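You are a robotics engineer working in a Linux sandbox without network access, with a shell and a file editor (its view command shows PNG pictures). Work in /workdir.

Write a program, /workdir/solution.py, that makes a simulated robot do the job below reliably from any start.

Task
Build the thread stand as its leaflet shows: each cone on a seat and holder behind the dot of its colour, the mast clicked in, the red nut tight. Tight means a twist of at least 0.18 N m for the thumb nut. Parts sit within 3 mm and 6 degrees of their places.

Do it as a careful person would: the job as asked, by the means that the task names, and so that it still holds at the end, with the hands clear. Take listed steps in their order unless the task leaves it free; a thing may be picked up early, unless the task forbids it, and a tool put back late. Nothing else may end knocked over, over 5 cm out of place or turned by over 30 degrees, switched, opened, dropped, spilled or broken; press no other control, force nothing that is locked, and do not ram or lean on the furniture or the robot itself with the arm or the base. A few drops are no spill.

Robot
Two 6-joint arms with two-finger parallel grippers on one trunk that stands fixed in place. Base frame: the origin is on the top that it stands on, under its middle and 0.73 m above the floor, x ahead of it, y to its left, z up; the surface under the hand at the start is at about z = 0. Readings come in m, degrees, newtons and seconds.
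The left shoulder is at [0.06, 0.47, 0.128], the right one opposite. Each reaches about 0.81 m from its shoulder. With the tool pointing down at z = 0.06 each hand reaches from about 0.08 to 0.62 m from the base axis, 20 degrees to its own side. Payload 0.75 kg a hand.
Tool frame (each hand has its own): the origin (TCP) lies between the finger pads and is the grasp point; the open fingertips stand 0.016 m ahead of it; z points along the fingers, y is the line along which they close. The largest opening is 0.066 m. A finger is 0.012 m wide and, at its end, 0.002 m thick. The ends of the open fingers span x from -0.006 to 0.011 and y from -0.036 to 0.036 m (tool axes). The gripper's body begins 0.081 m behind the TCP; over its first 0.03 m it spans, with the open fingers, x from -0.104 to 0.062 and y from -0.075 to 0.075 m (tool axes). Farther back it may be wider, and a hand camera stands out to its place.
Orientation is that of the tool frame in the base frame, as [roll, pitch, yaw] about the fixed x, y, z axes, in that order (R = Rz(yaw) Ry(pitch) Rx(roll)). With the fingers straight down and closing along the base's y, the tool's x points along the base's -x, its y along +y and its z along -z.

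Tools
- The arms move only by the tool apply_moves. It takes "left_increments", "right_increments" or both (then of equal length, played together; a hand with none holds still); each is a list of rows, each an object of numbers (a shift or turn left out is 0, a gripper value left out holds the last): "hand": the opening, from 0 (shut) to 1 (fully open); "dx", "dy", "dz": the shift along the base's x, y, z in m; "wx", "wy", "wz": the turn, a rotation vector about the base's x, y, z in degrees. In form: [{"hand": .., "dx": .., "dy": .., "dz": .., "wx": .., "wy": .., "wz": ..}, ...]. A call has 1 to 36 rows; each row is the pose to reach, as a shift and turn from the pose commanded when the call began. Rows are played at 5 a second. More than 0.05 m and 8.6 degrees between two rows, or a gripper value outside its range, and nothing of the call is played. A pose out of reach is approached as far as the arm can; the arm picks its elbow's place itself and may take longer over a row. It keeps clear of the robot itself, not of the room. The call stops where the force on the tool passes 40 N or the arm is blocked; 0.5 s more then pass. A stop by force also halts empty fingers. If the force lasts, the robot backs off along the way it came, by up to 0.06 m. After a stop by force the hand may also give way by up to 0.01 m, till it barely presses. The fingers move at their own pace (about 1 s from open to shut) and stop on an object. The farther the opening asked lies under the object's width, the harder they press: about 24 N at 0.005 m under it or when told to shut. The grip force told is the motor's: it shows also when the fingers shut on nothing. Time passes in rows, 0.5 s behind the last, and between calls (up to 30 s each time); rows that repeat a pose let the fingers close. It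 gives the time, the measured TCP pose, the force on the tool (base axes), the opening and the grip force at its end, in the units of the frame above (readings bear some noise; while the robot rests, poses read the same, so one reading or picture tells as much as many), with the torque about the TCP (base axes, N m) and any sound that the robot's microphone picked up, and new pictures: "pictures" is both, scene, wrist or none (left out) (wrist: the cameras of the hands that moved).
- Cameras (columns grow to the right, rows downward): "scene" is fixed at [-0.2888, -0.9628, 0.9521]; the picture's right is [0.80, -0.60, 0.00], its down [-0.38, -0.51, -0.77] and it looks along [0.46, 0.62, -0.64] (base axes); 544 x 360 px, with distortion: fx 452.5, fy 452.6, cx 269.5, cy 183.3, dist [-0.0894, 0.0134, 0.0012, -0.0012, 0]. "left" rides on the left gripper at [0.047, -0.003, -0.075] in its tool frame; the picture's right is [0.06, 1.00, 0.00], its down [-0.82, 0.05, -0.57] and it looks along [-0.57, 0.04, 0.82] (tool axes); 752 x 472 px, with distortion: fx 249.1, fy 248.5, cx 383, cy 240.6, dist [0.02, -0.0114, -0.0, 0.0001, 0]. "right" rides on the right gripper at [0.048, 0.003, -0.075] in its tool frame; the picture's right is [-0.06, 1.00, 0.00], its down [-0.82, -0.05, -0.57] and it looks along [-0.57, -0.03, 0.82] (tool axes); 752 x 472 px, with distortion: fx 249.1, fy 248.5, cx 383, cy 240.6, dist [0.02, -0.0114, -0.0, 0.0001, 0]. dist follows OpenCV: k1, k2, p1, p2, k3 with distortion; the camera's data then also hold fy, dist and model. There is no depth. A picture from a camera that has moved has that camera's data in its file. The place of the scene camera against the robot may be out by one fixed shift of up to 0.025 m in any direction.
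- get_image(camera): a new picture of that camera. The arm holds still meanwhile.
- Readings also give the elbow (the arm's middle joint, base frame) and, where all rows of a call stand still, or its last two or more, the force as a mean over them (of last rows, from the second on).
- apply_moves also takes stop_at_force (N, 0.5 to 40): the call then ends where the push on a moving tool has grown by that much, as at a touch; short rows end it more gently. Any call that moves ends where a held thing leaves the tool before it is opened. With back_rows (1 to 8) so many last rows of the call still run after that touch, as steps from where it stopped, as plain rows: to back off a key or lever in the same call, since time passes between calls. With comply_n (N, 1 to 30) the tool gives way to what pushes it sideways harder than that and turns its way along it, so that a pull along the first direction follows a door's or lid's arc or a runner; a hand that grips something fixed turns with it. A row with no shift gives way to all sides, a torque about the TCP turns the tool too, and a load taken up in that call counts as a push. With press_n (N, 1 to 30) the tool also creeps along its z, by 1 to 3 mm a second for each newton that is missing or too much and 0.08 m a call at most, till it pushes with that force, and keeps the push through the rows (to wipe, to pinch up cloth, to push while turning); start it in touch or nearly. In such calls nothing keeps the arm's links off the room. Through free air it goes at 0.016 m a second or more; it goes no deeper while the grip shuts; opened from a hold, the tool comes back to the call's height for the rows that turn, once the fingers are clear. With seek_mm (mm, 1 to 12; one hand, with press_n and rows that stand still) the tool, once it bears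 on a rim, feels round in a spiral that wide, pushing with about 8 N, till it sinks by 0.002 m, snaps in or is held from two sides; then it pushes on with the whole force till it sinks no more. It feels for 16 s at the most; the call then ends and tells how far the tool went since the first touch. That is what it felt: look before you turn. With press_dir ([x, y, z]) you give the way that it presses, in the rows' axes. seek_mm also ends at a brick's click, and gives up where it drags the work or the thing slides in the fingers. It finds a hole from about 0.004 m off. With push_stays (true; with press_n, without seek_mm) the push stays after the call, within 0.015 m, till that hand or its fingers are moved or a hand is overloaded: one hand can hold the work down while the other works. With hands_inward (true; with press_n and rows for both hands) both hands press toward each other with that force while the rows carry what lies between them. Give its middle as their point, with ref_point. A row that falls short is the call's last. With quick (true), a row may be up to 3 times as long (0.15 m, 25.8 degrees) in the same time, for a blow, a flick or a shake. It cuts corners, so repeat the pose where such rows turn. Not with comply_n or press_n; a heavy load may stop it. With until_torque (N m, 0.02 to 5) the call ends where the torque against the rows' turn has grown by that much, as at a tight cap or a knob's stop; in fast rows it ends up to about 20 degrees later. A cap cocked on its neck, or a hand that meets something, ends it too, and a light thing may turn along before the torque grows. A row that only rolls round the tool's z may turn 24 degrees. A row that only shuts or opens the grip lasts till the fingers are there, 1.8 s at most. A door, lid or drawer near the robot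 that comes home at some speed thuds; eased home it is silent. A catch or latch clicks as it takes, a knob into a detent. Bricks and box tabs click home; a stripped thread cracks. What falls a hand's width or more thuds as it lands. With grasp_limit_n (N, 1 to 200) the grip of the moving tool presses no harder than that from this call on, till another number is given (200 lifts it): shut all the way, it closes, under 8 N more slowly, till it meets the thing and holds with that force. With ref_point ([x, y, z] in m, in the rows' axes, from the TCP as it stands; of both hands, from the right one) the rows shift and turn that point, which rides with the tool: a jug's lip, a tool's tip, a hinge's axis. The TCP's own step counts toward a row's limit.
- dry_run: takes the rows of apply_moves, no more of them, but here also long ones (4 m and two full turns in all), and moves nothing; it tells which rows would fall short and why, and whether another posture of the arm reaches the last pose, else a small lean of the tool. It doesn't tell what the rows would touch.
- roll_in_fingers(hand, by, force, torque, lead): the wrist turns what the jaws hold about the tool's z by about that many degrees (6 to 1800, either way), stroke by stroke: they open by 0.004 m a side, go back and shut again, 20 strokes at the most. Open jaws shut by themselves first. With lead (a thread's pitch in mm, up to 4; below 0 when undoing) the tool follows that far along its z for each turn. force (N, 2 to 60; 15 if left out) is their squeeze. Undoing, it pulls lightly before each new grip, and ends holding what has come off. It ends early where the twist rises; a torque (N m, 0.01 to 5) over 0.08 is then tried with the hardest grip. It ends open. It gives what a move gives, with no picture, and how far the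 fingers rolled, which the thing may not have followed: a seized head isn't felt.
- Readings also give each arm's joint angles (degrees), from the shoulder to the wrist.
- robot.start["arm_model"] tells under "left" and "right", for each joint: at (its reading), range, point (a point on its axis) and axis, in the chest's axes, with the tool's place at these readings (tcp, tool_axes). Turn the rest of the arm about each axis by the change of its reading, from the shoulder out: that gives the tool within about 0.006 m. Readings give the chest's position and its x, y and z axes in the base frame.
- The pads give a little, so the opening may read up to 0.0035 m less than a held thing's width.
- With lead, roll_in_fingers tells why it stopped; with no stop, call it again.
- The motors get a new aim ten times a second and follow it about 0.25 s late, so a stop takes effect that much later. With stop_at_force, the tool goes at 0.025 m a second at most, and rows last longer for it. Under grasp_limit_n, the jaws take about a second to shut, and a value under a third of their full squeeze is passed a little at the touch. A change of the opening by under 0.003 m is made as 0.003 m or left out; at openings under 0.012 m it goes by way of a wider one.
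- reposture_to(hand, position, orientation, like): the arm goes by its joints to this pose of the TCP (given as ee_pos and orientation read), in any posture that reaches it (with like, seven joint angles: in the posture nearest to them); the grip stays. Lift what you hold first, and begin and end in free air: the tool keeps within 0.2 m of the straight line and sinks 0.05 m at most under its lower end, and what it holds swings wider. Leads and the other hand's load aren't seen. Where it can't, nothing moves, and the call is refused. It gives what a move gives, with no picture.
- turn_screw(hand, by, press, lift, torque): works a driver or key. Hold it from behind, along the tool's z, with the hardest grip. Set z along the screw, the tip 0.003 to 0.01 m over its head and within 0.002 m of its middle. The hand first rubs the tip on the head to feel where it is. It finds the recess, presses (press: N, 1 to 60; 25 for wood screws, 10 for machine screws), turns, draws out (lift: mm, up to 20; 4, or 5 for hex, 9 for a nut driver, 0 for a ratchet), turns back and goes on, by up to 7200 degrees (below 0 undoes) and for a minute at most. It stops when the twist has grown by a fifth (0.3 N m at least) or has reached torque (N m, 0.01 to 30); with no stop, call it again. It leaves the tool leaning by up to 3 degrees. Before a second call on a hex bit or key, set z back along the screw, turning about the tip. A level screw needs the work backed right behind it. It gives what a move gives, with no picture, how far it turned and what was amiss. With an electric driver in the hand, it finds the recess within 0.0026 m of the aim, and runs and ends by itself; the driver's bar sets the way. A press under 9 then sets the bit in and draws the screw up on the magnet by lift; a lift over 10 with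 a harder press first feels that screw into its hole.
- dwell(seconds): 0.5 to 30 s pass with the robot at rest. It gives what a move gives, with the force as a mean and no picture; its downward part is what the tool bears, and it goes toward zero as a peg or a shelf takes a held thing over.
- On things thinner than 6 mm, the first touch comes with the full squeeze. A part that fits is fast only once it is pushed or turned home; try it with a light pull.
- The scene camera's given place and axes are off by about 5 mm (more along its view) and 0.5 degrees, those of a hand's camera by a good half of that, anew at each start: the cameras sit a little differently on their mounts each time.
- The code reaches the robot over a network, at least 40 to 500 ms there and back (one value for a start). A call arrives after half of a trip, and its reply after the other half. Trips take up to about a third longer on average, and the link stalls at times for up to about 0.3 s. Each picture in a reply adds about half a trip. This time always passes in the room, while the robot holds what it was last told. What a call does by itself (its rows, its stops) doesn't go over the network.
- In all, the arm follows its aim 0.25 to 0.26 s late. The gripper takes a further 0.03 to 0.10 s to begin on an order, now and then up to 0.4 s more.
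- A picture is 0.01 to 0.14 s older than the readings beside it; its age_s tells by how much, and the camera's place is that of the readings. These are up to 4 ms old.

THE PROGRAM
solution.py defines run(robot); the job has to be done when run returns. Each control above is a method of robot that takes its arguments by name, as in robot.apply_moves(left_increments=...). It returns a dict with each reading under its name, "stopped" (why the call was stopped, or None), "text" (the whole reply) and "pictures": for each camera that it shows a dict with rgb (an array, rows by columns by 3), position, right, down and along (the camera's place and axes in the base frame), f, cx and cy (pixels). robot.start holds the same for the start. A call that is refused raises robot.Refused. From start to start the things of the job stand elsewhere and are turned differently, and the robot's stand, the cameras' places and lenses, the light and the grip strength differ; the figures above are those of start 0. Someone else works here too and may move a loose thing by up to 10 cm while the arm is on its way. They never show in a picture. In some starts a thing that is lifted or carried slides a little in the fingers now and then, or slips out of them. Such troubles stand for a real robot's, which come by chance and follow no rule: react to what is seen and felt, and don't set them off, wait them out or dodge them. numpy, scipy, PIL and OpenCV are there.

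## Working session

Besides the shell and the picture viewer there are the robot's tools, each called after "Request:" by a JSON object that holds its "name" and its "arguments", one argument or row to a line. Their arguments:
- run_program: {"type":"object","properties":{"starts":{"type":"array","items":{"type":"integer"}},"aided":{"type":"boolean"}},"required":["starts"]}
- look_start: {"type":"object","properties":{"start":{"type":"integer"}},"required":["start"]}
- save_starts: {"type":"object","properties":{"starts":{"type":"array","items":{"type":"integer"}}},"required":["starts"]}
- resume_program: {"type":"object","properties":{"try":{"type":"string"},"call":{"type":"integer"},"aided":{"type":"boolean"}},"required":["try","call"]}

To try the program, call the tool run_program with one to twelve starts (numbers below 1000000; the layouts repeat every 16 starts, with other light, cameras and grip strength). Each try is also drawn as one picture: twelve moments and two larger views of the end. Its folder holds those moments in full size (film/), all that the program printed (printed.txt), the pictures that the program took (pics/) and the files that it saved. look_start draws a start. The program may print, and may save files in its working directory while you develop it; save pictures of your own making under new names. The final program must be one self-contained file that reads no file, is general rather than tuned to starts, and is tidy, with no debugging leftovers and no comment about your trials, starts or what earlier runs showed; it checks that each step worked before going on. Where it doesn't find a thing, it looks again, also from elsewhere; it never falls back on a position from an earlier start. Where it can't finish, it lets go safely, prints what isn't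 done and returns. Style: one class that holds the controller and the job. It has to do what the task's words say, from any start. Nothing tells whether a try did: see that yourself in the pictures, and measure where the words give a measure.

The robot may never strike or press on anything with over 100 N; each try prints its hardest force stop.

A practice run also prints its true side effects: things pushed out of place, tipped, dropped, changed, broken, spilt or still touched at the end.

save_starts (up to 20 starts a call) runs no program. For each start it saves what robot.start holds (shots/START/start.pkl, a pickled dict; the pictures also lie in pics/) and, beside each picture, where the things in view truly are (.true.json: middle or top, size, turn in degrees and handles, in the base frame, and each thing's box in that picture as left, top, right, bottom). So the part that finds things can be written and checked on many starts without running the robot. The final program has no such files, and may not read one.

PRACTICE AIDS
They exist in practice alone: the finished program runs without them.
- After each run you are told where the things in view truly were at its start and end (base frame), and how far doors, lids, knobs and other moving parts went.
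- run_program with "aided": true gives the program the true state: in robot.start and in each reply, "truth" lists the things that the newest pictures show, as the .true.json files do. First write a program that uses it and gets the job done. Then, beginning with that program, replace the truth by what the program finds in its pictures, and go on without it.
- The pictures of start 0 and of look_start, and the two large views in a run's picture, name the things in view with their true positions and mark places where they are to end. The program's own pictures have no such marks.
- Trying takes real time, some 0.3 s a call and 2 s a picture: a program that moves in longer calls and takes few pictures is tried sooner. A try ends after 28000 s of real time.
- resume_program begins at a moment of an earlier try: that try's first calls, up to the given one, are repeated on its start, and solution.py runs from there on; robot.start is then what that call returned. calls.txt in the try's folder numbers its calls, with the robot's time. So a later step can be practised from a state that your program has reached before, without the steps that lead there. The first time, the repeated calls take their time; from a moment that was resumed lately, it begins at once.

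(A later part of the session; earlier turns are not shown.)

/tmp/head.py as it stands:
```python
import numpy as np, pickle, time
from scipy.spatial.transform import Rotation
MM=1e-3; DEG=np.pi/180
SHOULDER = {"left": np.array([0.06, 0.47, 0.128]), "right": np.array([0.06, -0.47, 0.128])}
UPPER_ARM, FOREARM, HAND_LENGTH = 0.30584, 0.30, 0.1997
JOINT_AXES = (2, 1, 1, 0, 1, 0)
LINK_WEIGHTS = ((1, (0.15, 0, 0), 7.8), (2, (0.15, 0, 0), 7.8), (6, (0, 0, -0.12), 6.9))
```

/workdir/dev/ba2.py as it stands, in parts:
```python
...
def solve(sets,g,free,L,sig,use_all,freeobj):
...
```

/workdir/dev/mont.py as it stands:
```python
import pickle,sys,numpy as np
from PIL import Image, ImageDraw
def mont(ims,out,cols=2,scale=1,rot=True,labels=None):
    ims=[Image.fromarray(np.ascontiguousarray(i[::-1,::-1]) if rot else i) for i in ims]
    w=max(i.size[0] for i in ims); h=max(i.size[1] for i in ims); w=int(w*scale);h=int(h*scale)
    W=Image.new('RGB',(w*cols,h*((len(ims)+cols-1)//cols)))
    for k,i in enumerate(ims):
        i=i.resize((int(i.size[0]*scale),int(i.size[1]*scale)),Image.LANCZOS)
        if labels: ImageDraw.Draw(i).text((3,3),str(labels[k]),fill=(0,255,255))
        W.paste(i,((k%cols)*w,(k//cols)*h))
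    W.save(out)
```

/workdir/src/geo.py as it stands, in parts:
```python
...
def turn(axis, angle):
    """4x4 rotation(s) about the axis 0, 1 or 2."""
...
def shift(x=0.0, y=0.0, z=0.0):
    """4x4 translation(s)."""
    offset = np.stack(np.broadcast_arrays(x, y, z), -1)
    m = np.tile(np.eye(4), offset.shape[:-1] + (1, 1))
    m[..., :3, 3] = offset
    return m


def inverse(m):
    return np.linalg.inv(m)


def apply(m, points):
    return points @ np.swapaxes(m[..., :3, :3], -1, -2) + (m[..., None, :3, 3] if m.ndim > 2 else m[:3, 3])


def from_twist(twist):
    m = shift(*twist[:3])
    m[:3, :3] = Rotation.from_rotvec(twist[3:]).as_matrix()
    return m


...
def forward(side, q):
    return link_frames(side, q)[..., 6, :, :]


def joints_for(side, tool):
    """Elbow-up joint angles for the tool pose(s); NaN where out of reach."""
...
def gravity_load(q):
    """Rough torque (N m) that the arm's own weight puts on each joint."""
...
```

```bash
cd /workdir && cat > /tmp/t.py <<'EOF'
exec(open('/tmp/head.py').read()+open('/workdir/src/geo.py').read())
from scipy.optimize import least_squares
np.set_printoptions(precision=2,suppress=True,linewidth=170)
def pose(r,h):
    m=shift(*r[h+'_ee_pos']); m[:3,:3]=Rotation.from_euler('xyz',r[h+'_orientation'],degrees=True).as_matrix(); return m
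h='right'
for run in ('006_start26','006_start42'):
    log=pickle.load(open(f'/workdir/runs/{run}/log.pkl','rb'))[1:38]
    qc=np.array([l[2][-1] for l in log]); R=np.array([pose(l[3],h) for l in log]); qr=joints_for(h,R); C=forward(h,qc)
    G=gravity_load(qr); d=np.diff(qr,axis=0,prepend=qr[:1]); k=np.abs(d)>1.5*DEG; s=np.sign(d)
    def f(x,mode):
        H=C.copy(); H[:,:3,3]+=x[:3]*MM; H[:,:3,:3]=H[:,:3,:3]@Rotation.from_rotvec(x[3:6]*DEG).as_matrix()
        e=(joints_for(h,H)-qr)/DEG-s*x[6:12]
        if mode>0: e=e-G*np.r_[0,x[12],x[13],x[14],x[14],0]
        if mode>1: e=e-s*np.abs(G)*np.r_[0,x[15],0,0,0,0]
        return e*k
    for mode in (0,1,2):
        r=least_squares(lambda x:np.r_[f(x,mode).ravel(),x*1e-3],np.zeros(16)); print(run,mode,r.x,f(r.x,mode).std(0))
    e=f(r.x,2); print(np.c_[qr[:,2]/DEG,e,(np.array([l[3][h+'_joint angles'] for l in log])[:,[1,3,5]]-[78.79,11.21,0]-qr[:,[1,2,4]]/DEG)][np.argsort(qr[:,2])][::3])
EOF
python3 /tmp/t.py
```

```text
006_start26 0 [-0.27 -1.2   2.59 -0.99  0.1   0.01  0.04  0.94  0.5  -0.04  0.23  0.14  0.    0.    0.    0.  ] [0.17 0.27 0.33 0.27 0.26 0.19]
006_start26 1 [-1.92 -2.35  8.94 -1.04 -0.59 -0.02  0.15  1.03  0.44  0.09  0.19  0.2  -0.22 -0.01 -0.63  0.  ] [0.11 0.14 0.23 0.13 0.17 0.15]
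006_start26 2 [-1.93 -2.35  8.94 -1.04 -0.59 -0.02  0.15  1.03  0.44  0.09  0.19  0.2  -0.22 -0.01 -0.63 -0.  ] [0.11 0.14 0.23 0.13 0.17 0.15]
[[ 35.46   0.03   0.13  -0.11  -0.03   0.09  -0.02   0.04   0.03   0.05]
 [ 53.37  -0.1   -0.05  -0.15   0.1    0.03  -0.09  -0.03   0.12  -0.02]
 [ 57.97  -0.07  -0.22   0.27   0.    -0.17  -0.01  -0.03   0.02   0.11]
 [ 59.8    0.08  -0.     0.23  -0.06  -0.16   0.     0.03  -0.01   0.1 ]
 [ 62.33   0.    -0.14   0.06   0.03   0.09  -0.03  -0.06   0.06   0.04]
 [ 68.48  -0.    -0.     0.     0.    -0.    -0.     0.03   0.01  -0.05]
 [ 71.24   0.22   0.13  -0.1   -0.09  -0.06   0.14   0.03  -0.05   0.08]
 [ 74.1   -0.04  -0.03  -0.02  -0.    -0.1    0.02  -0.07  -0.01  -0.01]
 [ 81.39  -0.02  -0.01   0.1    0.07  -0.17   0.12   0.02   0.     0.06]
 [ 85.75  -0.04   0.     0.05  -0.22   0.08   0.02  -0.02  -0.06   0.14]
 [ 89.91   0.02   0.31  -0.44  -0.     0.32   0.1   -0.03  -0.02  -0.02]
 [ 93.07  -0.1    0.     0.02   0.31  -0.13  -0.19  -0.     0.02   0.11]
 [101.65   0.09  -0.14   0.35  -0.24  -0.22   0.17  -0.03   0.04  -0.06]]
006_start42 0 [ 0.29 -1.14  2.02 -0.88  0.03  0.03  0.06  0.94  0.52 -0.05  0.24  0.11  0.    0.    0.    0.  ] [0.18 0.29 0.32 0.29 0.28 0.23]
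006_start42 1 [-0.58 -1.6   9.23 -0.94 -0.82  0.01  0.16  1.02  0.52  0.1   0.22  0.18 -0.21 -0.11 -0.67  0.  ] [0.11 0.14 0.17 0.14 0.18 0.2 ]
006_start42 2 [-0.43 -1.5   9.14 -0.93 -0.82  0.02  0.16  0.42  0.52  0.1   0.22  0.18 -0.22 -0.12 -0.72  0.11] [0.11 0.12 0.17 0.14 0.18 0.19]
[[ 34.83  -0.14  -0.23   0.4    0.14  -0.29  -0.06  -0.11   0.06   0.02]
 [ 53.16   0.01  -0.25   0.08  -0.14   0.15   0.13   0.03  -0.07   0.1 ]
 [ 58.56  -0.1    0.19  -0.21   0.12   0.24   0.16   0.05   0.03   0.06]
 [ 60.32   0.13  -0.    -0.23  -0.05   0.14   0.08   0.04  -0.03   0.02]
 [ 62.47   0.    -0.06   0.13  -0.01   0.14  -0.28   0.05   0.02   0.09]
 [ 68.85  -0.    -0.     0.    -0.    -0.    -0.     0.02   0.04   0.06]
 [ 71.28  -0.08  -0.12  -0.14  -0.25  -0.03   0.37  -0.03  -0.09   0.15]
 [ 74.19  -0.     0.    -0.    -0.     0.16  -0.23  -0.02  -0.1    0.11]
 [ 81.72   0.03   0.01  -0.11   0.19   0.11  -0.    -0.04  -0.03   0.03]
 [ 85.82  -0.17   0.     0.06   0.23  -0.12  -0.22  -0.02  -0.03   0.08]
 [ 89.67   0.21   0.07  -0.2   -0.21   0.38   0.25   0.03   0.02  -0.01]
 [ 93.12  -0.04  -0.     0.04   0.1    0.05  -0.35  -0.09   0.07   0.04]
 [101.94   0.02  -0.06   0.07  -0.09   0.01   0.08  -0.03  -0.05   0.05]]
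```

```bash
cd /workdir/dev && python3 - <<'EOF'
import pickle
from mont import mont
log=pickle.load(open('runs/005_start10/log.pkl','rb'))
ims=[log[i][2]['pictures']['right']['rgb'] for i in (18,19,21,25,28,29)]
mont(ims,'/tmp/a.png',cols=2,labels=[18,19,21,25,28,29])
EOF
```

```text
(no output)
```

View /tmp/a.png

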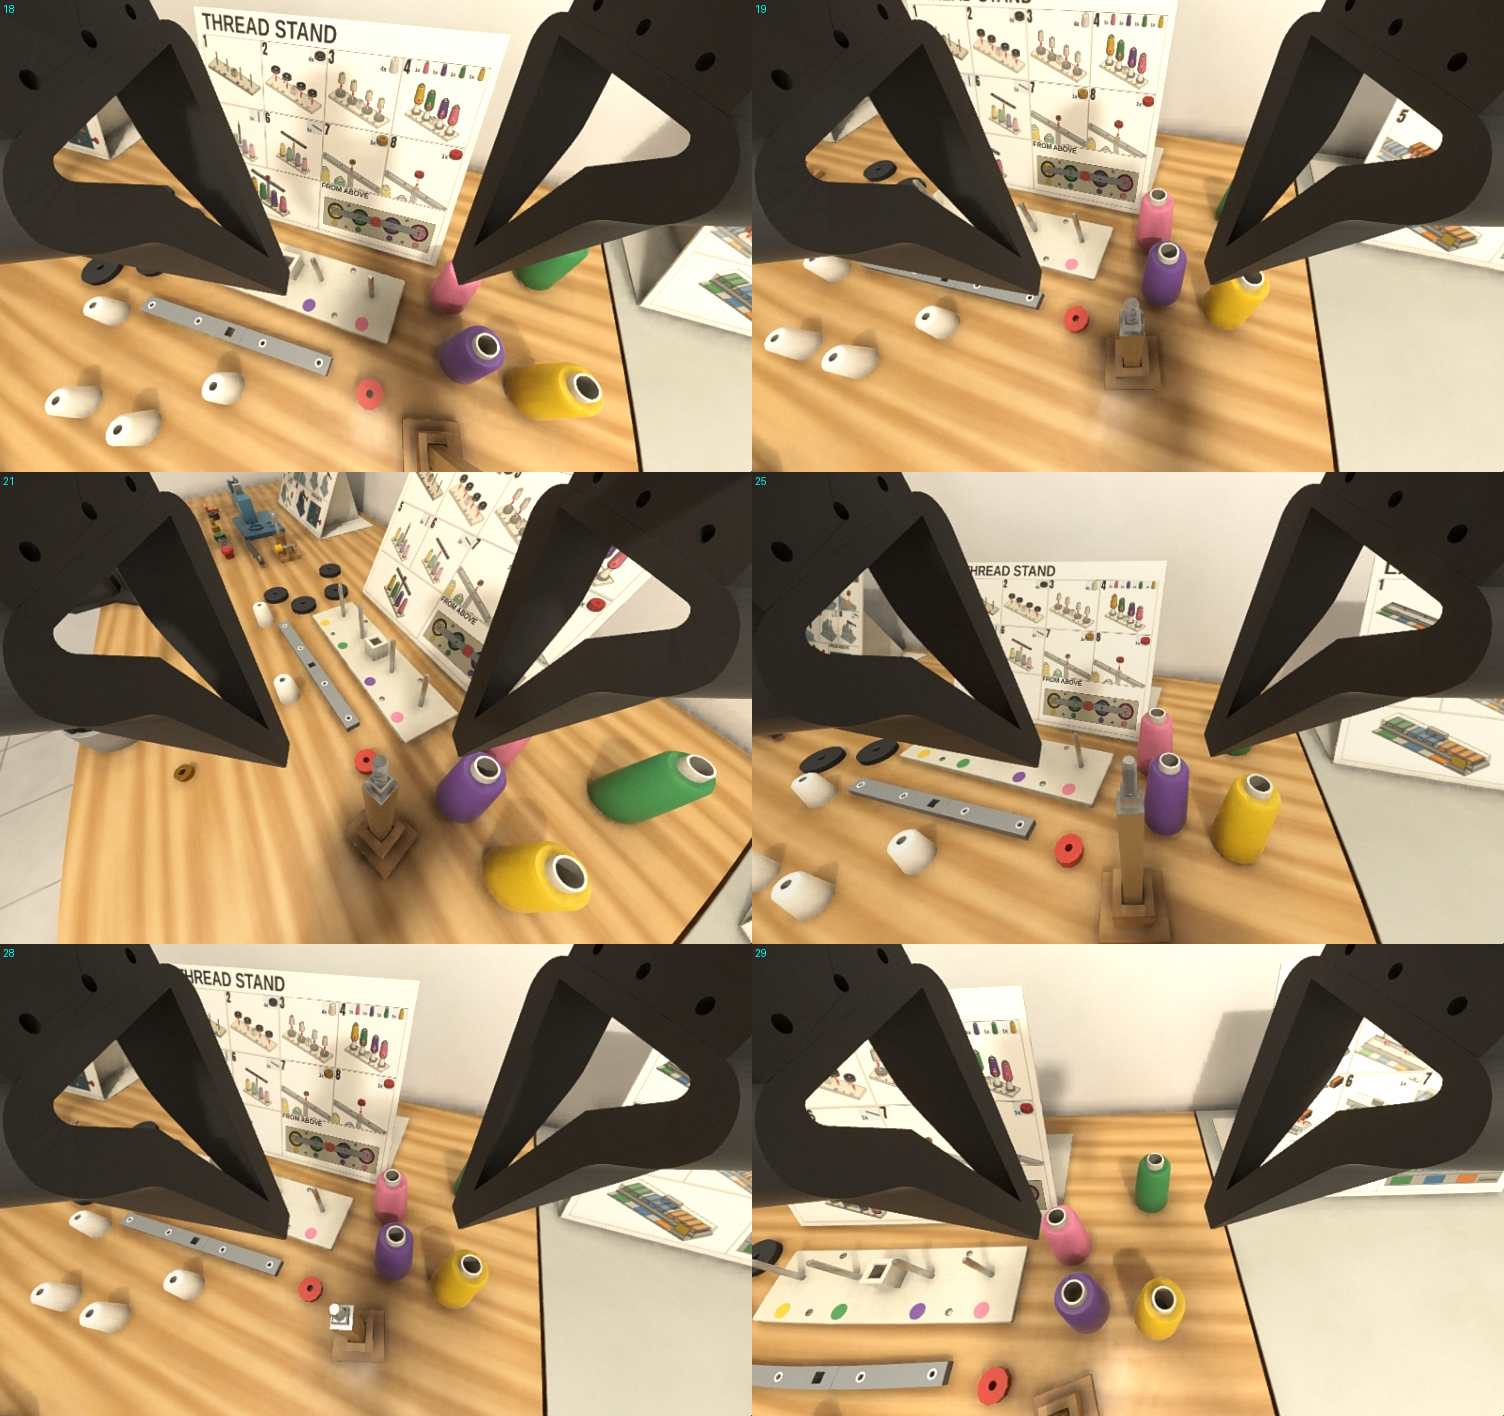

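```bash
cd /workdir && ls runs/005_start10/pics | head -8; head -5 runs/005_start10/calls.txt | cut -c1-250; cat runs/005_start10/pics/*003*json; df -h /workdir /tmp | cat; python3 - <<'EOF'
import json,glob,numpy as np,pickle
for s in range(16):
    T={}
    for f in glob.glob(f'shots/{s}/pics/*.true.json'):
        for t in json.load(open(f))['things']: T[(t['name'],tuple(t['centre']))]=t
    st=pickle.load(open(f'shots/{s}/start.pkl','rb'))
    m=[t for t in T.values() if 'mast' in t['name']][0]; L=[(t['name'][:12],t['centre'],t['size'],t['yaw']) for t in T.values() if 'leaf' in t['name']]
    print(s,'mast r',round(np.hypot(m['centre'][0]-.06,m['centre'][1]+.47),3),np.round(st['right_ee_pos'],2),np.round(st['left_ee_pos'],2),L)
EOF
```

```text
000_left.json
000_left.png
000_right.json
000_right.png
000_scene.json
000_scene.png
002_right.json
002_right.png
1 2.0 s apply_moves
2 3.7 s apply_moves
3 6.6 s apply_moves
4 10.3 s apply_moves
5 15.1 s apply_moves
{"position": [0.3561, -0.159, 0.2282], "right": [-0.8325, 0.5533, 0.0273], "down": [0.4739, 0.6858, 0.5524], "along": [0.2869, 0.4728, -0.8331], "f": 249.1, "cx": 383.0, "cy": 240.6, "fy": 248.5, "dist": [0.02, -0.0114, -0.0, 0.0001, 0], "model": "radial", "age_s": 0.036}Filesystem      Size  Used Avail Use% Mounted on
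/dev/vda        252G  2.6G   79G   4% /
/dev/vda        252G  2.6G   79G   4% /
0 mast r 0.177 [ 0.32 -0.16  0.24] [0.27 0.1  0.28] []
1 mast r 0.288 [ 0.28 -0.07  0.27] [0.34 0.25 0.25] []
2 mast r 0.27 [ 0.28 -0.08  0.27] [0.3  0.19 0.3 ] []
3 mast r 0.176 [ 0.26 -0.37  0.35] [0.4  0.47 0.2 ] []
4 mast r 0.271 [ 0.28 -0.06  0.27] [0.3  0.19 0.3 ] []
5 mast r 0.158 [ 0.31 -0.18  0.25] [0.33 0.13 0.24] []Traceback (most recent call last):
  File "<stdin>", line 7, in <module>
IndexError: list index out of range
```

```bash
cd /workdir && python3 - <<'EOF'
import json,glob,numpy as np,pickle
for s in range(6,16):
    T={}
    for f in glob.glob(f'shots/{s}/pics/*.true.json'):
        for t in json.load(open(f))['things']: T[(t['name'],tuple(t['centre']))]=t
    st=pickle.load(open(f'shots/{s}/start.pkl','rb'))
    m=[t for t in T.values() if 'mast' in t['name']]
    print(s,[round(np.hypot(m['centre'][0]-.06,m['centre'][1]+.47),3) for m in m],np.round(st['right_ee_pos'],2),np.round(st['left_ee_pos'],2),set(t['name'] for t in T.values())-{'cone seat','cone holder','overlock thread cone','square mast','thread guide bar','brass collar','thumb nut'})
EOF
cat > src/00_head.py <<'EOF'
"""Builds the thread stand with two arms and their hand cameras.

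The parts are found by fitting their known outlines to the pictures.  The screwed-down base
plate serves as a gauge, against which each arm's readings are calibrated.
"""
import itertools
from types import SimpleNamespace as Record

import cv2
import numpy as np
from scipy.sparse.csgraph import dijkstra
from scipy.spatial import ConvexHull
from scipy.spatial.transform import Rotation

MM, DEG = 1e-3, np.pi / 180

# The arm.  Joints: waist, shoulder, elbow, roll, pitch, spin.
SHOULDER = {"left": np.array([0.06, 0.47, 0.128]), "right": np.array([0.06, -0.47, 0.128])}
UPPER_ARM, FOREARM, HAND_LENGTH = 0.30584, 0.30, 0.1997
JOINT_AXES = (2, 1, 1, 0, 1, 0)
JOINT_LOW = np.array([-150, -150, 20, -120, 18, -162]) * DEG
JOINT_HIGH = np.array([150, -14, 155, 120, 120, 162]) * DEG
LINK_WEIGHTS = ((1, (0.15, 0, 0), 7.8), (2, (0.15, 0, 0), 7.8), (6, (0, 0, -0.12), 6.9))
FRICTION_LEAD = np.array([0.12, 0.98, 0.5, 0.1, 0.17, 0.16]) * DEG
SAG_PER_LOAD = np.array([0, 0.22, 0.1, 0.7, 0.7, 0]) * DEG
FULL_OPENING = 0.066
PAD = np.array([2.5, 0, 9.0]) * MM
PARKED = {"left": (0.22, 0.33, 0.30), "right": (0.27, -0.45, 0.30)}

# One finger in mm: along the tool's x, outward from its pad, along the tool's z.
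FINGER_HULLS = (
    ((9, 0, 17), (-1, 0, 17), (9, 2, 17), (-1, 2, 17), (-21, 4, -40), (-20, 4, -58), (20, 29, -41),
     (4, 28, -72), (18, 2, -35)),
    ((25, 23, -42), (25, 36.5, -43), (23, 29, -51), (14, 31, -69), (-9, 29, -71), (-21, 7, -64),
     (20, 3.5, -40)))
FINGER_EDGE = ((13.87, 15.1, -11.63), (8.86, 0.31, 16.82), (-1.02, -0.12, 15.66), (-21, 5.38, -39.78))

# The stand, in its plate's frame: x ahead, y along the pins, z up from the table.
PLATE_TOP, PIN_TOP, SOCKET_TOP = 11.8 * MM, 80 * MM, 41 * MM
PIN_Y = np.array([134.3, 52.1, -52.1, -134.3]) * MM
DOT_X, DOT_RADIUS = -42.5 * MM, 9.5 * MM
CONE_COLOURS = ("yellow", "green", "purple", "pink")

# Ranges of log(R/G), log(B/G) and G, with the table's wood as the white reference.
WOOD = np.array([200.0, 148.0, 85.0])
COLOURS = {
    "yellow": ((0.1, 0.55), (-9, -0.8), (50, 999)),
    "green": ((-9, -0.2), (-9, 0.1), (25, 999)),
    "purple": ((0.15, 9), (0.15, 9), (0, 999)),
    "pink": ((0.3, 0.95), (-0.15, 0.15), (45, 999)),
    "red": ((0.62, 9), (-0.5, 0.0), (0, 999)),
    "brass": ((0.15, 0.7), (-9, -0.7), (0, 999)),
    "black": ((-0.2, 0.25), (-0.38, 0.2), (0, 115)),
    "grey": ((-0.15, 0.2), (-0.33, 0.15), (70, 230)),
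    "white": ((-0.15, 0.2), (-0.38, 0.15), (100, 999)),
    "wood": ((0.16, 0.6), (-0.95, -0.33), (30, 999)),
}
EOF
mv src/geo.py src/10_geo.py
cat > src/20_shapes.py <<'EOF'
# ---------------------------------------------------------------- shapes (given in mm)

def circle(radius, z, x=0.0, y=0.0):
    """Samples of a level circle, each a point and its tangent."""
    count = int(np.clip(1.5 * radius, 10, 36))
    a = (np.arange(count) + 0.5) * 2 * np.pi / count
    return np.c_[x + radius * np.cos(a), y + radius * np.sin(a), z + 0 * a, -np.sin(a), np.cos(a), 0 * a]


def polyline(corners, spacing=5.0):
    samples = []
    for a, b in zip(np.array(corners[:-1], float), np.array(corners[1:], float)):
        length = np.linalg.norm(b - a)
        t = np.linspace(0, 1, int(np.clip(length / spacing, 3, 24)) + 2)[1:-1, None]
        samples.append(np.c_[a + t * (b - a), 0 * t + (b - a) / length])
    return np.vstack(samples)


def rectangle(half_x, half_y, z, x=0.0):
    return [(x + a * half_x, b * half_y, z) for a, b in ((1, 1), (-1, 1), (-1, -1), (1, -1), (1, 1))]


def lathe(r0, z0, r1, z1, x=0.0, y=0.0):
    """A truncated cone about an upright axis."""
    a = np.arange(16) * np.pi / 8
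    corners = np.vstack([np.c_[x + r * np.cos(a), y + r * np.sin(a), z + 0 * a] for r, z in ((r0, z0), (r1, z1))])
    return Record(corners=corners, edges=[circle(r0, z0, x, y), circle(r1, z1, x, y)],
                  flanks=[(r0, z0, r1, z1, x, y)])


def cuboid(half_x, half_y, z0, z1, x=0.0):
    low, high = rectangle(half_x, half_y, z0, x), rectangle(half_x, half_y, z1, x)
    posts = [polyline(pair) for pair in zip(low[1:], high[1:])]
    return Record(corners=np.array(low[1:] + high[1:], float), edges=[polyline(low), polyline(high)] + posts, flanks=[])


def surface_points(corners, spacing):
    """Points spread over the convex hull of the corners."""
    corners = np.array(corners, float)
    weights = np.array([(a, b, 24 - a - b) for a in range(25) for b in range(25 - a)]) / 24
    points = np.vstack([corners] + [weights @ corners[face] for face in ConvexHull(corners).simplices])
    return points[np.unique(np.round(points / spacing), axis=0, return_index=True)[1]]


def make_shape(solids, marks=(), **facts):
    """A union of convex solids with marks on it; the first solid bears the thing's colour."""
    corners = [s.corners * MM for s in solids]
    middle = corners[0].mean(0)
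    levels = np.linspace(-0.8, 0.8, 5)[:, None, None]
    along = np.eye(3)[np.ptp(corners[0], axis=0).argmax()]
    spokes = (corners[0] - middle)[::max(1, len(corners[0]) // 8)]
    probes = middle + 0.6 * spokes * (1 - along) + levels * along * np.abs(spokes @ along)[:, None]
    if solids[0].flanks and along[2] == 0:
        probes = middle + 0.7 * (corners[0] - middle)[16:]
    return Record(
        corners=corners, middle=middle, probes=probes.reshape(-1, 3),
        reach=max(np.linalg.norm(c - middle, axis=1).max() for c in corners),
        height=max(c[:, 2].max() for c in corners),
        planes=[np.unique(ConvexHull(c).equations.round(7), axis=0) for c in corners],
        edges=np.vstack([e for s in solids for e in s.edges] + list(marks)) * [MM, MM, MM, 1, 1, 1],
        flanks=[f for s in solids for f in s.flanks],
        skin=np.vstack([surface_points(s.corners, 9) for s in solids]) * MM, **facts)


def bore(radius, *heights):
    return [circle(radius, z) for z in heights]


def leaflet_solid():
    face = [(0, 212, 0), (0, -212, 0), (140, -212, 264), (140, 212, 264)]
    return Record(corners=np.array(face + [(195, 212, 0), (195, -212, 0)], float),
                  edges=[polyline(face + face[:1])], flanks=[])


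SHAPES = {
    "plate": make_shape(
        [cuboid(47.55, 174.3, 0, 11.8, -8.75), cuboid(15, 15, 11.8, 41)]
        + [lathe(3.9, 11.8, 3.9, 74, 0, y) for y in PIN_Y / MM] + [lathe(3.9, 74, 2, 80, 0, y) for y in PIN_Y / MM],
        [circle(9.5, 11.8, -42.5, y) for y in PIN_Y / MM] + [polyline(rectangle(8.2, 8.2, 41))]
        + [circle(4.5, 11.8, x, y) for x in (-44, 30) for y in (-93, 93)]),
    "leaflet": make_shape([leaflet_solid()]),
    "block": make_shape([cuboid(31, 31, 0, 10), cuboid(18, 18, 10, 39)], [polyline(rectangle(10, 10, 39))], turns=4),
    "seat": make_shape([lathe(27.7, 0, 27.7, 11)], bore(4.3, 0, 11), turns=0, grip=10.5 * MM, width=55.4 * MM),
    "holder": make_shape([lathe(17.7, 0, 12.5, 41)], bore(4.3, 0, 41), turns=0, grip=27 * MM, width=30 * MM),
    "cone": make_shape([lathe(27.7, 9.6, 21.4, 94), lathe(11, 97, 11, 108), lathe(25, 0, 27.7, 9.6)], bore(8.7, 108),
                       turns=0, grip=76 * MM, width=46.5 * MM),
    "mast": make_shape([cuboid(8, 8, 0, 154.5), cuboid(5.35, 5.35, 154.5, 165.5), lathe(4, 165.5, 4, 189),
                        lathe(4, 189, 3.1, 191)], turns=4, grip=134 * MM, width=16 * MM),
    "bar": make_shape([cuboid(148, 11, 0, 12)],
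                      [circle(r, z, x) for r in (2.7, 5) for z in (0, 12) for x in PIN_Y / MM]
                      + [polyline(rectangle(5.6, 5.6, z)) for z in (0, 12)], turns=2, grip=10.5 * MM, width=22 * MM),
    "collar": make_shape([lathe(10.6, 0, 10.6, 10)], bore(4.3, 0, 10), turns=0, grip=10 * MM, width=21.2 * MM),
    "nut": make_shape([lathe(15.6, 0, 15.6, 16)], bore(4, 0, 16), turns=0, grip=12 * MM, width=31 * MM),
    "arm base": make_shape([lathe(105, 0, 100, 30), lathe(80, 30, 75, 85), lathe(60, 85, 60, 160)]),
    "camera pole": make_shape([lathe(55, 0, 55, 30), lathe(35, 30, 35, 700)]),
}
FINGER_POINTS = np.vstack([surface_points(hull, 8) for hull in FINGER_HULLS]) * MM

# Balls (link, centre, radius) that enclose the arm and the gripper's body.
BALLS = ([(1, (x, 0, 0.06 * x / 0.3 - 0.01), 0.042) for x in np.linspace(0.14, 0.3, 4)]
         + [(2, (x, 0, 0), 0.04) for x in np.linspace(0, 0.3, 7)]
         + [(6, (0, 0, z), 0.04) for z in (-0.17, -0.135)]
         + [(6, (x, y, -0.103), 0.023) for x in (-0.02, 0.015) for y in (-0.055, -0.02, 0.02, 0.055)]
         + [(6, (x, y, z), 0.024) for x, z in ((-0.052, -0.115), (-0.084, -0.106), (0.044, -0.098))
            for y in (-0.012, 0.012)])


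def both_fingers(points, opening):
    """Points of one finger, placed on both in the tool's frame."""
    points = points + [0, opening / 2, 0]
    return np.vstack([points, points * [1, -1, 1]])


def finger_outline(opening):
    edges = polyline(FINGER_EDGE, 1.5) * [MM, MM, MM, 1, 1, 1] + [0, opening / 2, 0, 0, 0, 0]
    return Record(edges=np.vstack([edges, edges * [1, -1, 1, 1, -1, 1]]), flanks=[], planes=[])


def outline(shape, eye):
    """Edge samples of a shape, with the flanks of its round solids as the eye sees them."""
    samples = [shape.edges]
    for r0, z0, r1, z1, x, y in shape.flanks:
        dx, dy, dz = eye / MM - (x, y, z0)
        spread = np.arccos(np.clip((r0 + (r1 - r0) * dz / (z1 - z0)) / (np.hypot(dx, dy) + 1e-9), -1, 1))
        for a in np.arctan2(dy, dx) + np.array([spread, -spread]) if 0 < spread < np.pi else ():
            ends = [(x + r * np.cos(a), y + r * np.sin(a), z) for r, z in ((r0, z0), (r1, z1))]
            samples.append(polyline(ends, 4) * [MM, MM, MM, 1, 1, 1])
    return np.vstack(samples)


def hidden(shape, eye, points):
    """Which points the shape hides from the eye; all in the shape's frame."""
    result = np.zeros(len(points), bool)
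    for planes in shape.planes:
        room, rate = -planes[:, 3] - 0.2 * MM - planes[:, :3] @ eye, (points - eye) @ planes[:, :3].T
        t = room / np.where(rate == 0, 1e-12, rate)
        result |= np.where(rate < 0, t, 0).max(1) < np.where(rate >= 0, t, 1).min(1).clip(max=1)
    return result


def distance_to(shape, points):
    """A lower bound of the distance from points in its frame to the shape."""
    return np.min([(points @ p[:, :3].T + p[:, 3]).max(-1) for p in shape.planes], axis=0)


def resting(shape, rotation):
    """The pose in which the shape, so turned, touches the table with its middle over the origin."""
    x, y, _ = apply(rotation, shape.middle)
    return shift(-x, -y, -apply(rotation, np.vstack(shape.corners))[:, 2].min()) @ rotation
EOF
cat > src/30_vision.py <<'EOF'
# ---------------------------------------------------------------- pictures

def project(view, points):
    """Pixels and depths of points in the base frame."""
    local = apply(view.from_base, points)
    depth = np.maximum(local[..., 2], 1e-3)
    return local[..., :2] / depth[..., None] * view.focal + view.centre, depth


def back_project(view, pixels, height):
    """Where the pixels' rays meet a level plane."""
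    rays = np.c_[(pixels - view.centre) / view.focal, np.ones(len(pixels))] @ view.camera[:3, :3].T
    eye = view.camera[:3, 3]
    return eye + rays * ((height - eye[2]) / np.minimum(rays[:, 2:], -1e-3))


def lookup(image, pixels, *layer):
    """Values at the pixels; those outside the picture get the value of its rim."""
    rows, columns = image.shape[-2:]
    at = (pixels + 0.5).astype(int)
    return image[layer + (at[..., 1].clip(0, rows - 1), at[..., 0].clip(0, columns - 1))]


def colour_mask(view, colour):
    if "tones" not in view.cache:
        smooth = view.image + 1
        green, blue = smooth[..., 1] / smooth[..., 0], smooth[..., 2] / smooth[..., 0]
        wood = (0.62 < green) & (green < 0.86) & (0.3 < blue) & (blue < 0.6) & (smooth[..., 0] > 80) & view.clear
        level = np.median(smooth[wood][::7], 0) if wood.sum() > 4000 else view.arm.wood
        view.arm.wood = level
        r, g, b = np.moveaxis(smooth * (WOOD / level).astype(np.float32), -1, 0)
        view.cache["tones"] = np.log(r / g), np.log(b / g), g
    if colour not in view.cache:
        view.cache[colour] = np.all([(low < tone) & (tone < high) for tone, (low, high)
                                     in zip(view.cache["tones"], COLOURS[colour])], axis=0)
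    return view.cache[colour]


def edge_layers(view):
    """For eight directions, how well an edge that runs so shows near each pixel."""
    if "edges" not in view.cache:
        gx, gy = view.gradients
        xx, xy, yy = (gx * gx).sum(2), (gx * gy).sum(2), (gy * gy).sum(2)
        layers = []
        for a in np.arange(8) * np.pi / 8:
            across = xx * float(np.sin(a) ** 2) - xy * float(np.sin(2 * a)) + yy * float(np.cos(a) ** 2)
            layer = np.square(np.square(across / (xx + yy + 1e-3))) * across / (across + 40)
            layers.append(cv2.blur(cv2.dilate(layer, np.ones((3, 3), np.uint8)), (3, 3)))
        view.cache["edges"] = np.array(layers)
    return view.cache["edges"]


def visible_outline(view, shape, pose, others):
    """Points of the outline that the view shows, their pixels and normals, and their share of the outline."""
    eye = view.camera[:3, 3]
    own_eye = apply(inverse(pose), eye)
    samples = outline(shape, own_eye)
    samples = samples[~hidden(shape, own_eye, samples[:, :3])]
    points = apply(pose, samples[:, :3])
    pixels, depth = project(view, points)
    run = project(view, points + 1e-4 * samples[:, 3:] @ pose[:3, :3].T)[0] - pixels
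    normals = np.c_[-run[:, 1], run[:, 0]] / (np.linalg.norm(run, axis=1, keepdims=True) + 1e-12)
    seen = lookup(view.clear, pixels) & (depth > 0.02)
    for other in others:
        into = inverse(other.pose)
        start, ends = apply(into, eye), apply(into, points[seen])
        rays, to_middle = ends - start, other.shape.middle - start
        t = (rays @ to_middle / (rays ** 2).sum(1)).clip(0, 1)
        if (np.linalg.norm(t[:, None] * rays - to_middle, axis=1) < other.shape.reach).any():
            seen[seen] = ~hidden(other.shape, start, ends)
    return points[seen], pixels[seen], normals[seen], seen.sum() / max(len(seen), 1)


def nearest_edges(view, pixels, normals, reach):
    """Offset along each normal to the likeliest edge, and that edge's strength."""
    steps = np.arange(-reach - 0.5, reach + 0.6, 0.5)
    at = (pixels[:, None] + steps[:, None] * normals[:, None]).astype(np.float32)
    gx, gy = (cv2.remap(g, at, None, cv2.INTER_CUBIC) for g in view.gradients)
    nx, ny = normals[:, 0, None, None], normals[:, 1, None, None]
    across, along = np.linalg.norm(gx * nx + gy * ny, axis=2), np.linalg.norm(gy * nx - gx * ny, axis=2)
    before, here, after = across[:, :-2], across[:, 1:-1], across[:, 2:]
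    strength = np.where((here >= before) & (here > after), here - along[:, 1:-1], 0).clip(0)
    best = np.arange(len(pixels)), (strength * np.exp(-2 * (steps[1:-1] / reach) ** 2)).argmax(1)
    bend = np.minimum(before[best] - 2 * here[best] + after[best], -1e-6)
    return steps[1:-1][best[1]] + (0.25 * (before[best] - after[best]) / bend).clip(-0.5, 0.5), strength[best]


def fit_outline(view, shape, pose, spread, frame=None, others=(), reaches=(6, 4, 3, 2)):
    """Moves the pose till the shape's outline lies on the picture's edges.

    spread is how far it may be off: shifts and turns in the axes of the frame.
    """
    frame = shift(*pose[:3, 3]) if frame is None else frame
    into, prior = inverse(frame), np.diag(1 / np.square(spread))
    twist, fit = np.zeros(6), Record(pose=pose, support=0.0, shown=0.0, count=0, information=0 * prior, frame=frame)
    for reach in reaches:
        points, pixels, normals, shown = visible_outline(view, shape, fit.pose, others)
        if len(points) < 10:
            fit.support = 0.0
            return fit
        offsets, strength = nearest_edges(view, pixels, normals, reach)
        nudged = project(view, points + 1e-5 * frame[:3, :3].T[:, None])[0]
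        pull = ((nudged - pixels) * normals).sum(-1).T / 1e-5
        rates = np.c_[pull, np.cross(apply(into, points), pull)]
        step = np.zeros(6)
        for scale in reach * np.array([0.6, 0.4, 0.3, 0.25, 0.25]):
            weights = (strength / 15).clip(0, 1) / (1 + ((offsets - rates @ step) / scale) ** 2) ** 2 / 0.6 ** 2
            fit.information = rates.T * weights @ rates
            step = np.linalg.solve(fit.information + prior, rates.T @ (weights * offsets) - prior @ twist)
        twist += step
        fit.pose = frame @ from_twist(twist) @ into @ pose
        fit.count, fit.shown = len(points), shown
        fit.support = np.mean((np.abs(offsets - rates @ step) < 0.9) & (strength > 3))
    return fit


def colour_share(view, colour, points):
    """Along the last axis: the share of the points in clear view that have the colour, and the share in view."""
    pixels = project(view, points)[0]
    clear = lookup(view.clear, pixels)
    return (lookup(colour_mask(view, colour), pixels) & clear).sum(-1) / clear.sum(-1).clip(1), clear.mean(-1)


def likely_poses(view, shape, colour, rests, within, most):
    """The best places on the table for the shape in any of its resting poses, by colour and edges."""
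    seeds = cv2.dilate(colour_mask(view, colour).astype(np.uint8), np.ones((5, 5), np.uint8)).astype(bool)
    pixels = 2 * np.argwhere((seeds & view.clear)[::2, ::2])[:, ::-1]
    found, places = [], {}
    for rest in rests:
        height = round(apply(rest, shape.middle)[2], 4)
        if height not in places:
            points = back_project(view, pixels, height) * [1, 1, 0]
            places[height] = points[within(points) & (np.linalg.norm(points - view.camera[:3, 3], axis=1) < 0.62)]
        points, probes = places[height], apply(rest, shape.probes)
        for some, need in ((probes[::5], 0.6), (probes, 0.7)):
            share, seen = colour_share(view, colour, points[:, None] + some)
            points = points[(share >= need) & (seen > 0.4)]
        tiles = np.unique(np.floor(points / 0.06), axis=0, return_inverse=True)[1].ravel()
        for group in (points[tiles == tile] for tile in np.unique(tiles)):
            middle = group.mean(0)
            edge, _, normals, _ = visible_outline(view, shape, shift(*middle) @ rest, ())
            every = 1 + len(edge) // 70
            layer = np.round(np.arctan2(-normals[::every, 0], normals[::every, 1]) * 8 / np.pi).astype(int) % 8
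            at = project(view, (group - middle)[:, None] + edge[::every])[0]
            clear = lookup(view.clear, at)
            scores = (lookup(edge_layers(view), at, layer) * clear).sum(1) / (clear.sum(1) + 4)
            found.append((scores.max(), shift(*group[scores.argmax()]) @ rest))
    poses = []
    for score, pose in sorted(found, key=lambda f: -f[0]):
        if score > 0.3 and sum(np.linalg.norm(apply(pose, shape.middle) - apply(p, shape.middle)) < 0.015
                               for p in poses) < min(2, len(rests)):
            poses.append(pose)
    return poses[:most]


def find_dots(view):
    """The plate's pose as its four dots give it, and their colours from left to right; or None."""
    spots = []
    for colour in CONE_COLOURS:
        mask = (colour_mask(view, colour) & view.clear).astype(np.uint8)
        spots.append([])
        for contour in cv2.findContours(mask, cv2.RETR_EXTERNAL, cv2.CHAIN_APPROX_NONE)[0]:
            if 14 < len(contour) < 300:
                rim = back_project(view, contour[:, 0], PLATE_TOP)[:, :2]
                radii = np.linalg.norm(rim - rim.mean(0), axis=1) / DOT_RADIUS
                if 0.65 < radii.mean() < 1.25 and radii.std() < 0.2:
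                    spots[-1].append((colour, rim.mean(0)))
    for row in itertools.product(*spots):
        colours, places = zip(*sorted(row, key=lambda spot: -spot[1][1]))
        middle = np.mean(places, 0)
        along = PIN_Y @ (places - middle) / (PIN_Y @ PIN_Y)
        if abs(np.linalg.norm(along) - 1) < 0.12 and np.abs(places - middle - np.outer(PIN_Y, along)).max() < 0.007:
            pose = shift(*middle) @ turn(2, np.arctan2(-along[0], along[1])) @ shift(-DOT_X)
            return pose, colours
    return None
EOF
```

```text
6 [] [ 0.35 -0.07  0.24] [0.3  0.19 0.31] {'thread stand leaflet'}
7 [np.float64(0.207)] [ 0.33 -0.14  0.24] [0.33 0.13 0.27] {'pivot pin'}
8 [np.float64(0.16)] [ 0.28 -0.21  0.32] [0.29 0.04 0.28] set()
9 [np.float64(0.205)] [ 0.33 -0.12  0.24] [0.31 0.16 0.25] set()
10 [np.float64(0.249)] [ 0.35 -0.08  0.24] [0.34 0.24 0.25] set()
11 [np.float64(0.205)] [ 0.29 -0.02  0.24] [0.31 0.28 0.31] set()
12 [np.float64(0.234)] [ 0.33 -0.12  0.27] [0.32 0.14 0.24] set()
13 [np.float64(0.223)] [ 0.34 -0.11  0.27] [0.32 0.15 0.24] set()
14 [np.float64(0.165)] [ 0.33 -0.13  0.24] [0.32 0.14 0.24] set()
15 [np.float64(0.22)] [ 0.31 -0.18  0.25] [0.33 0.13 0.27] set()
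```

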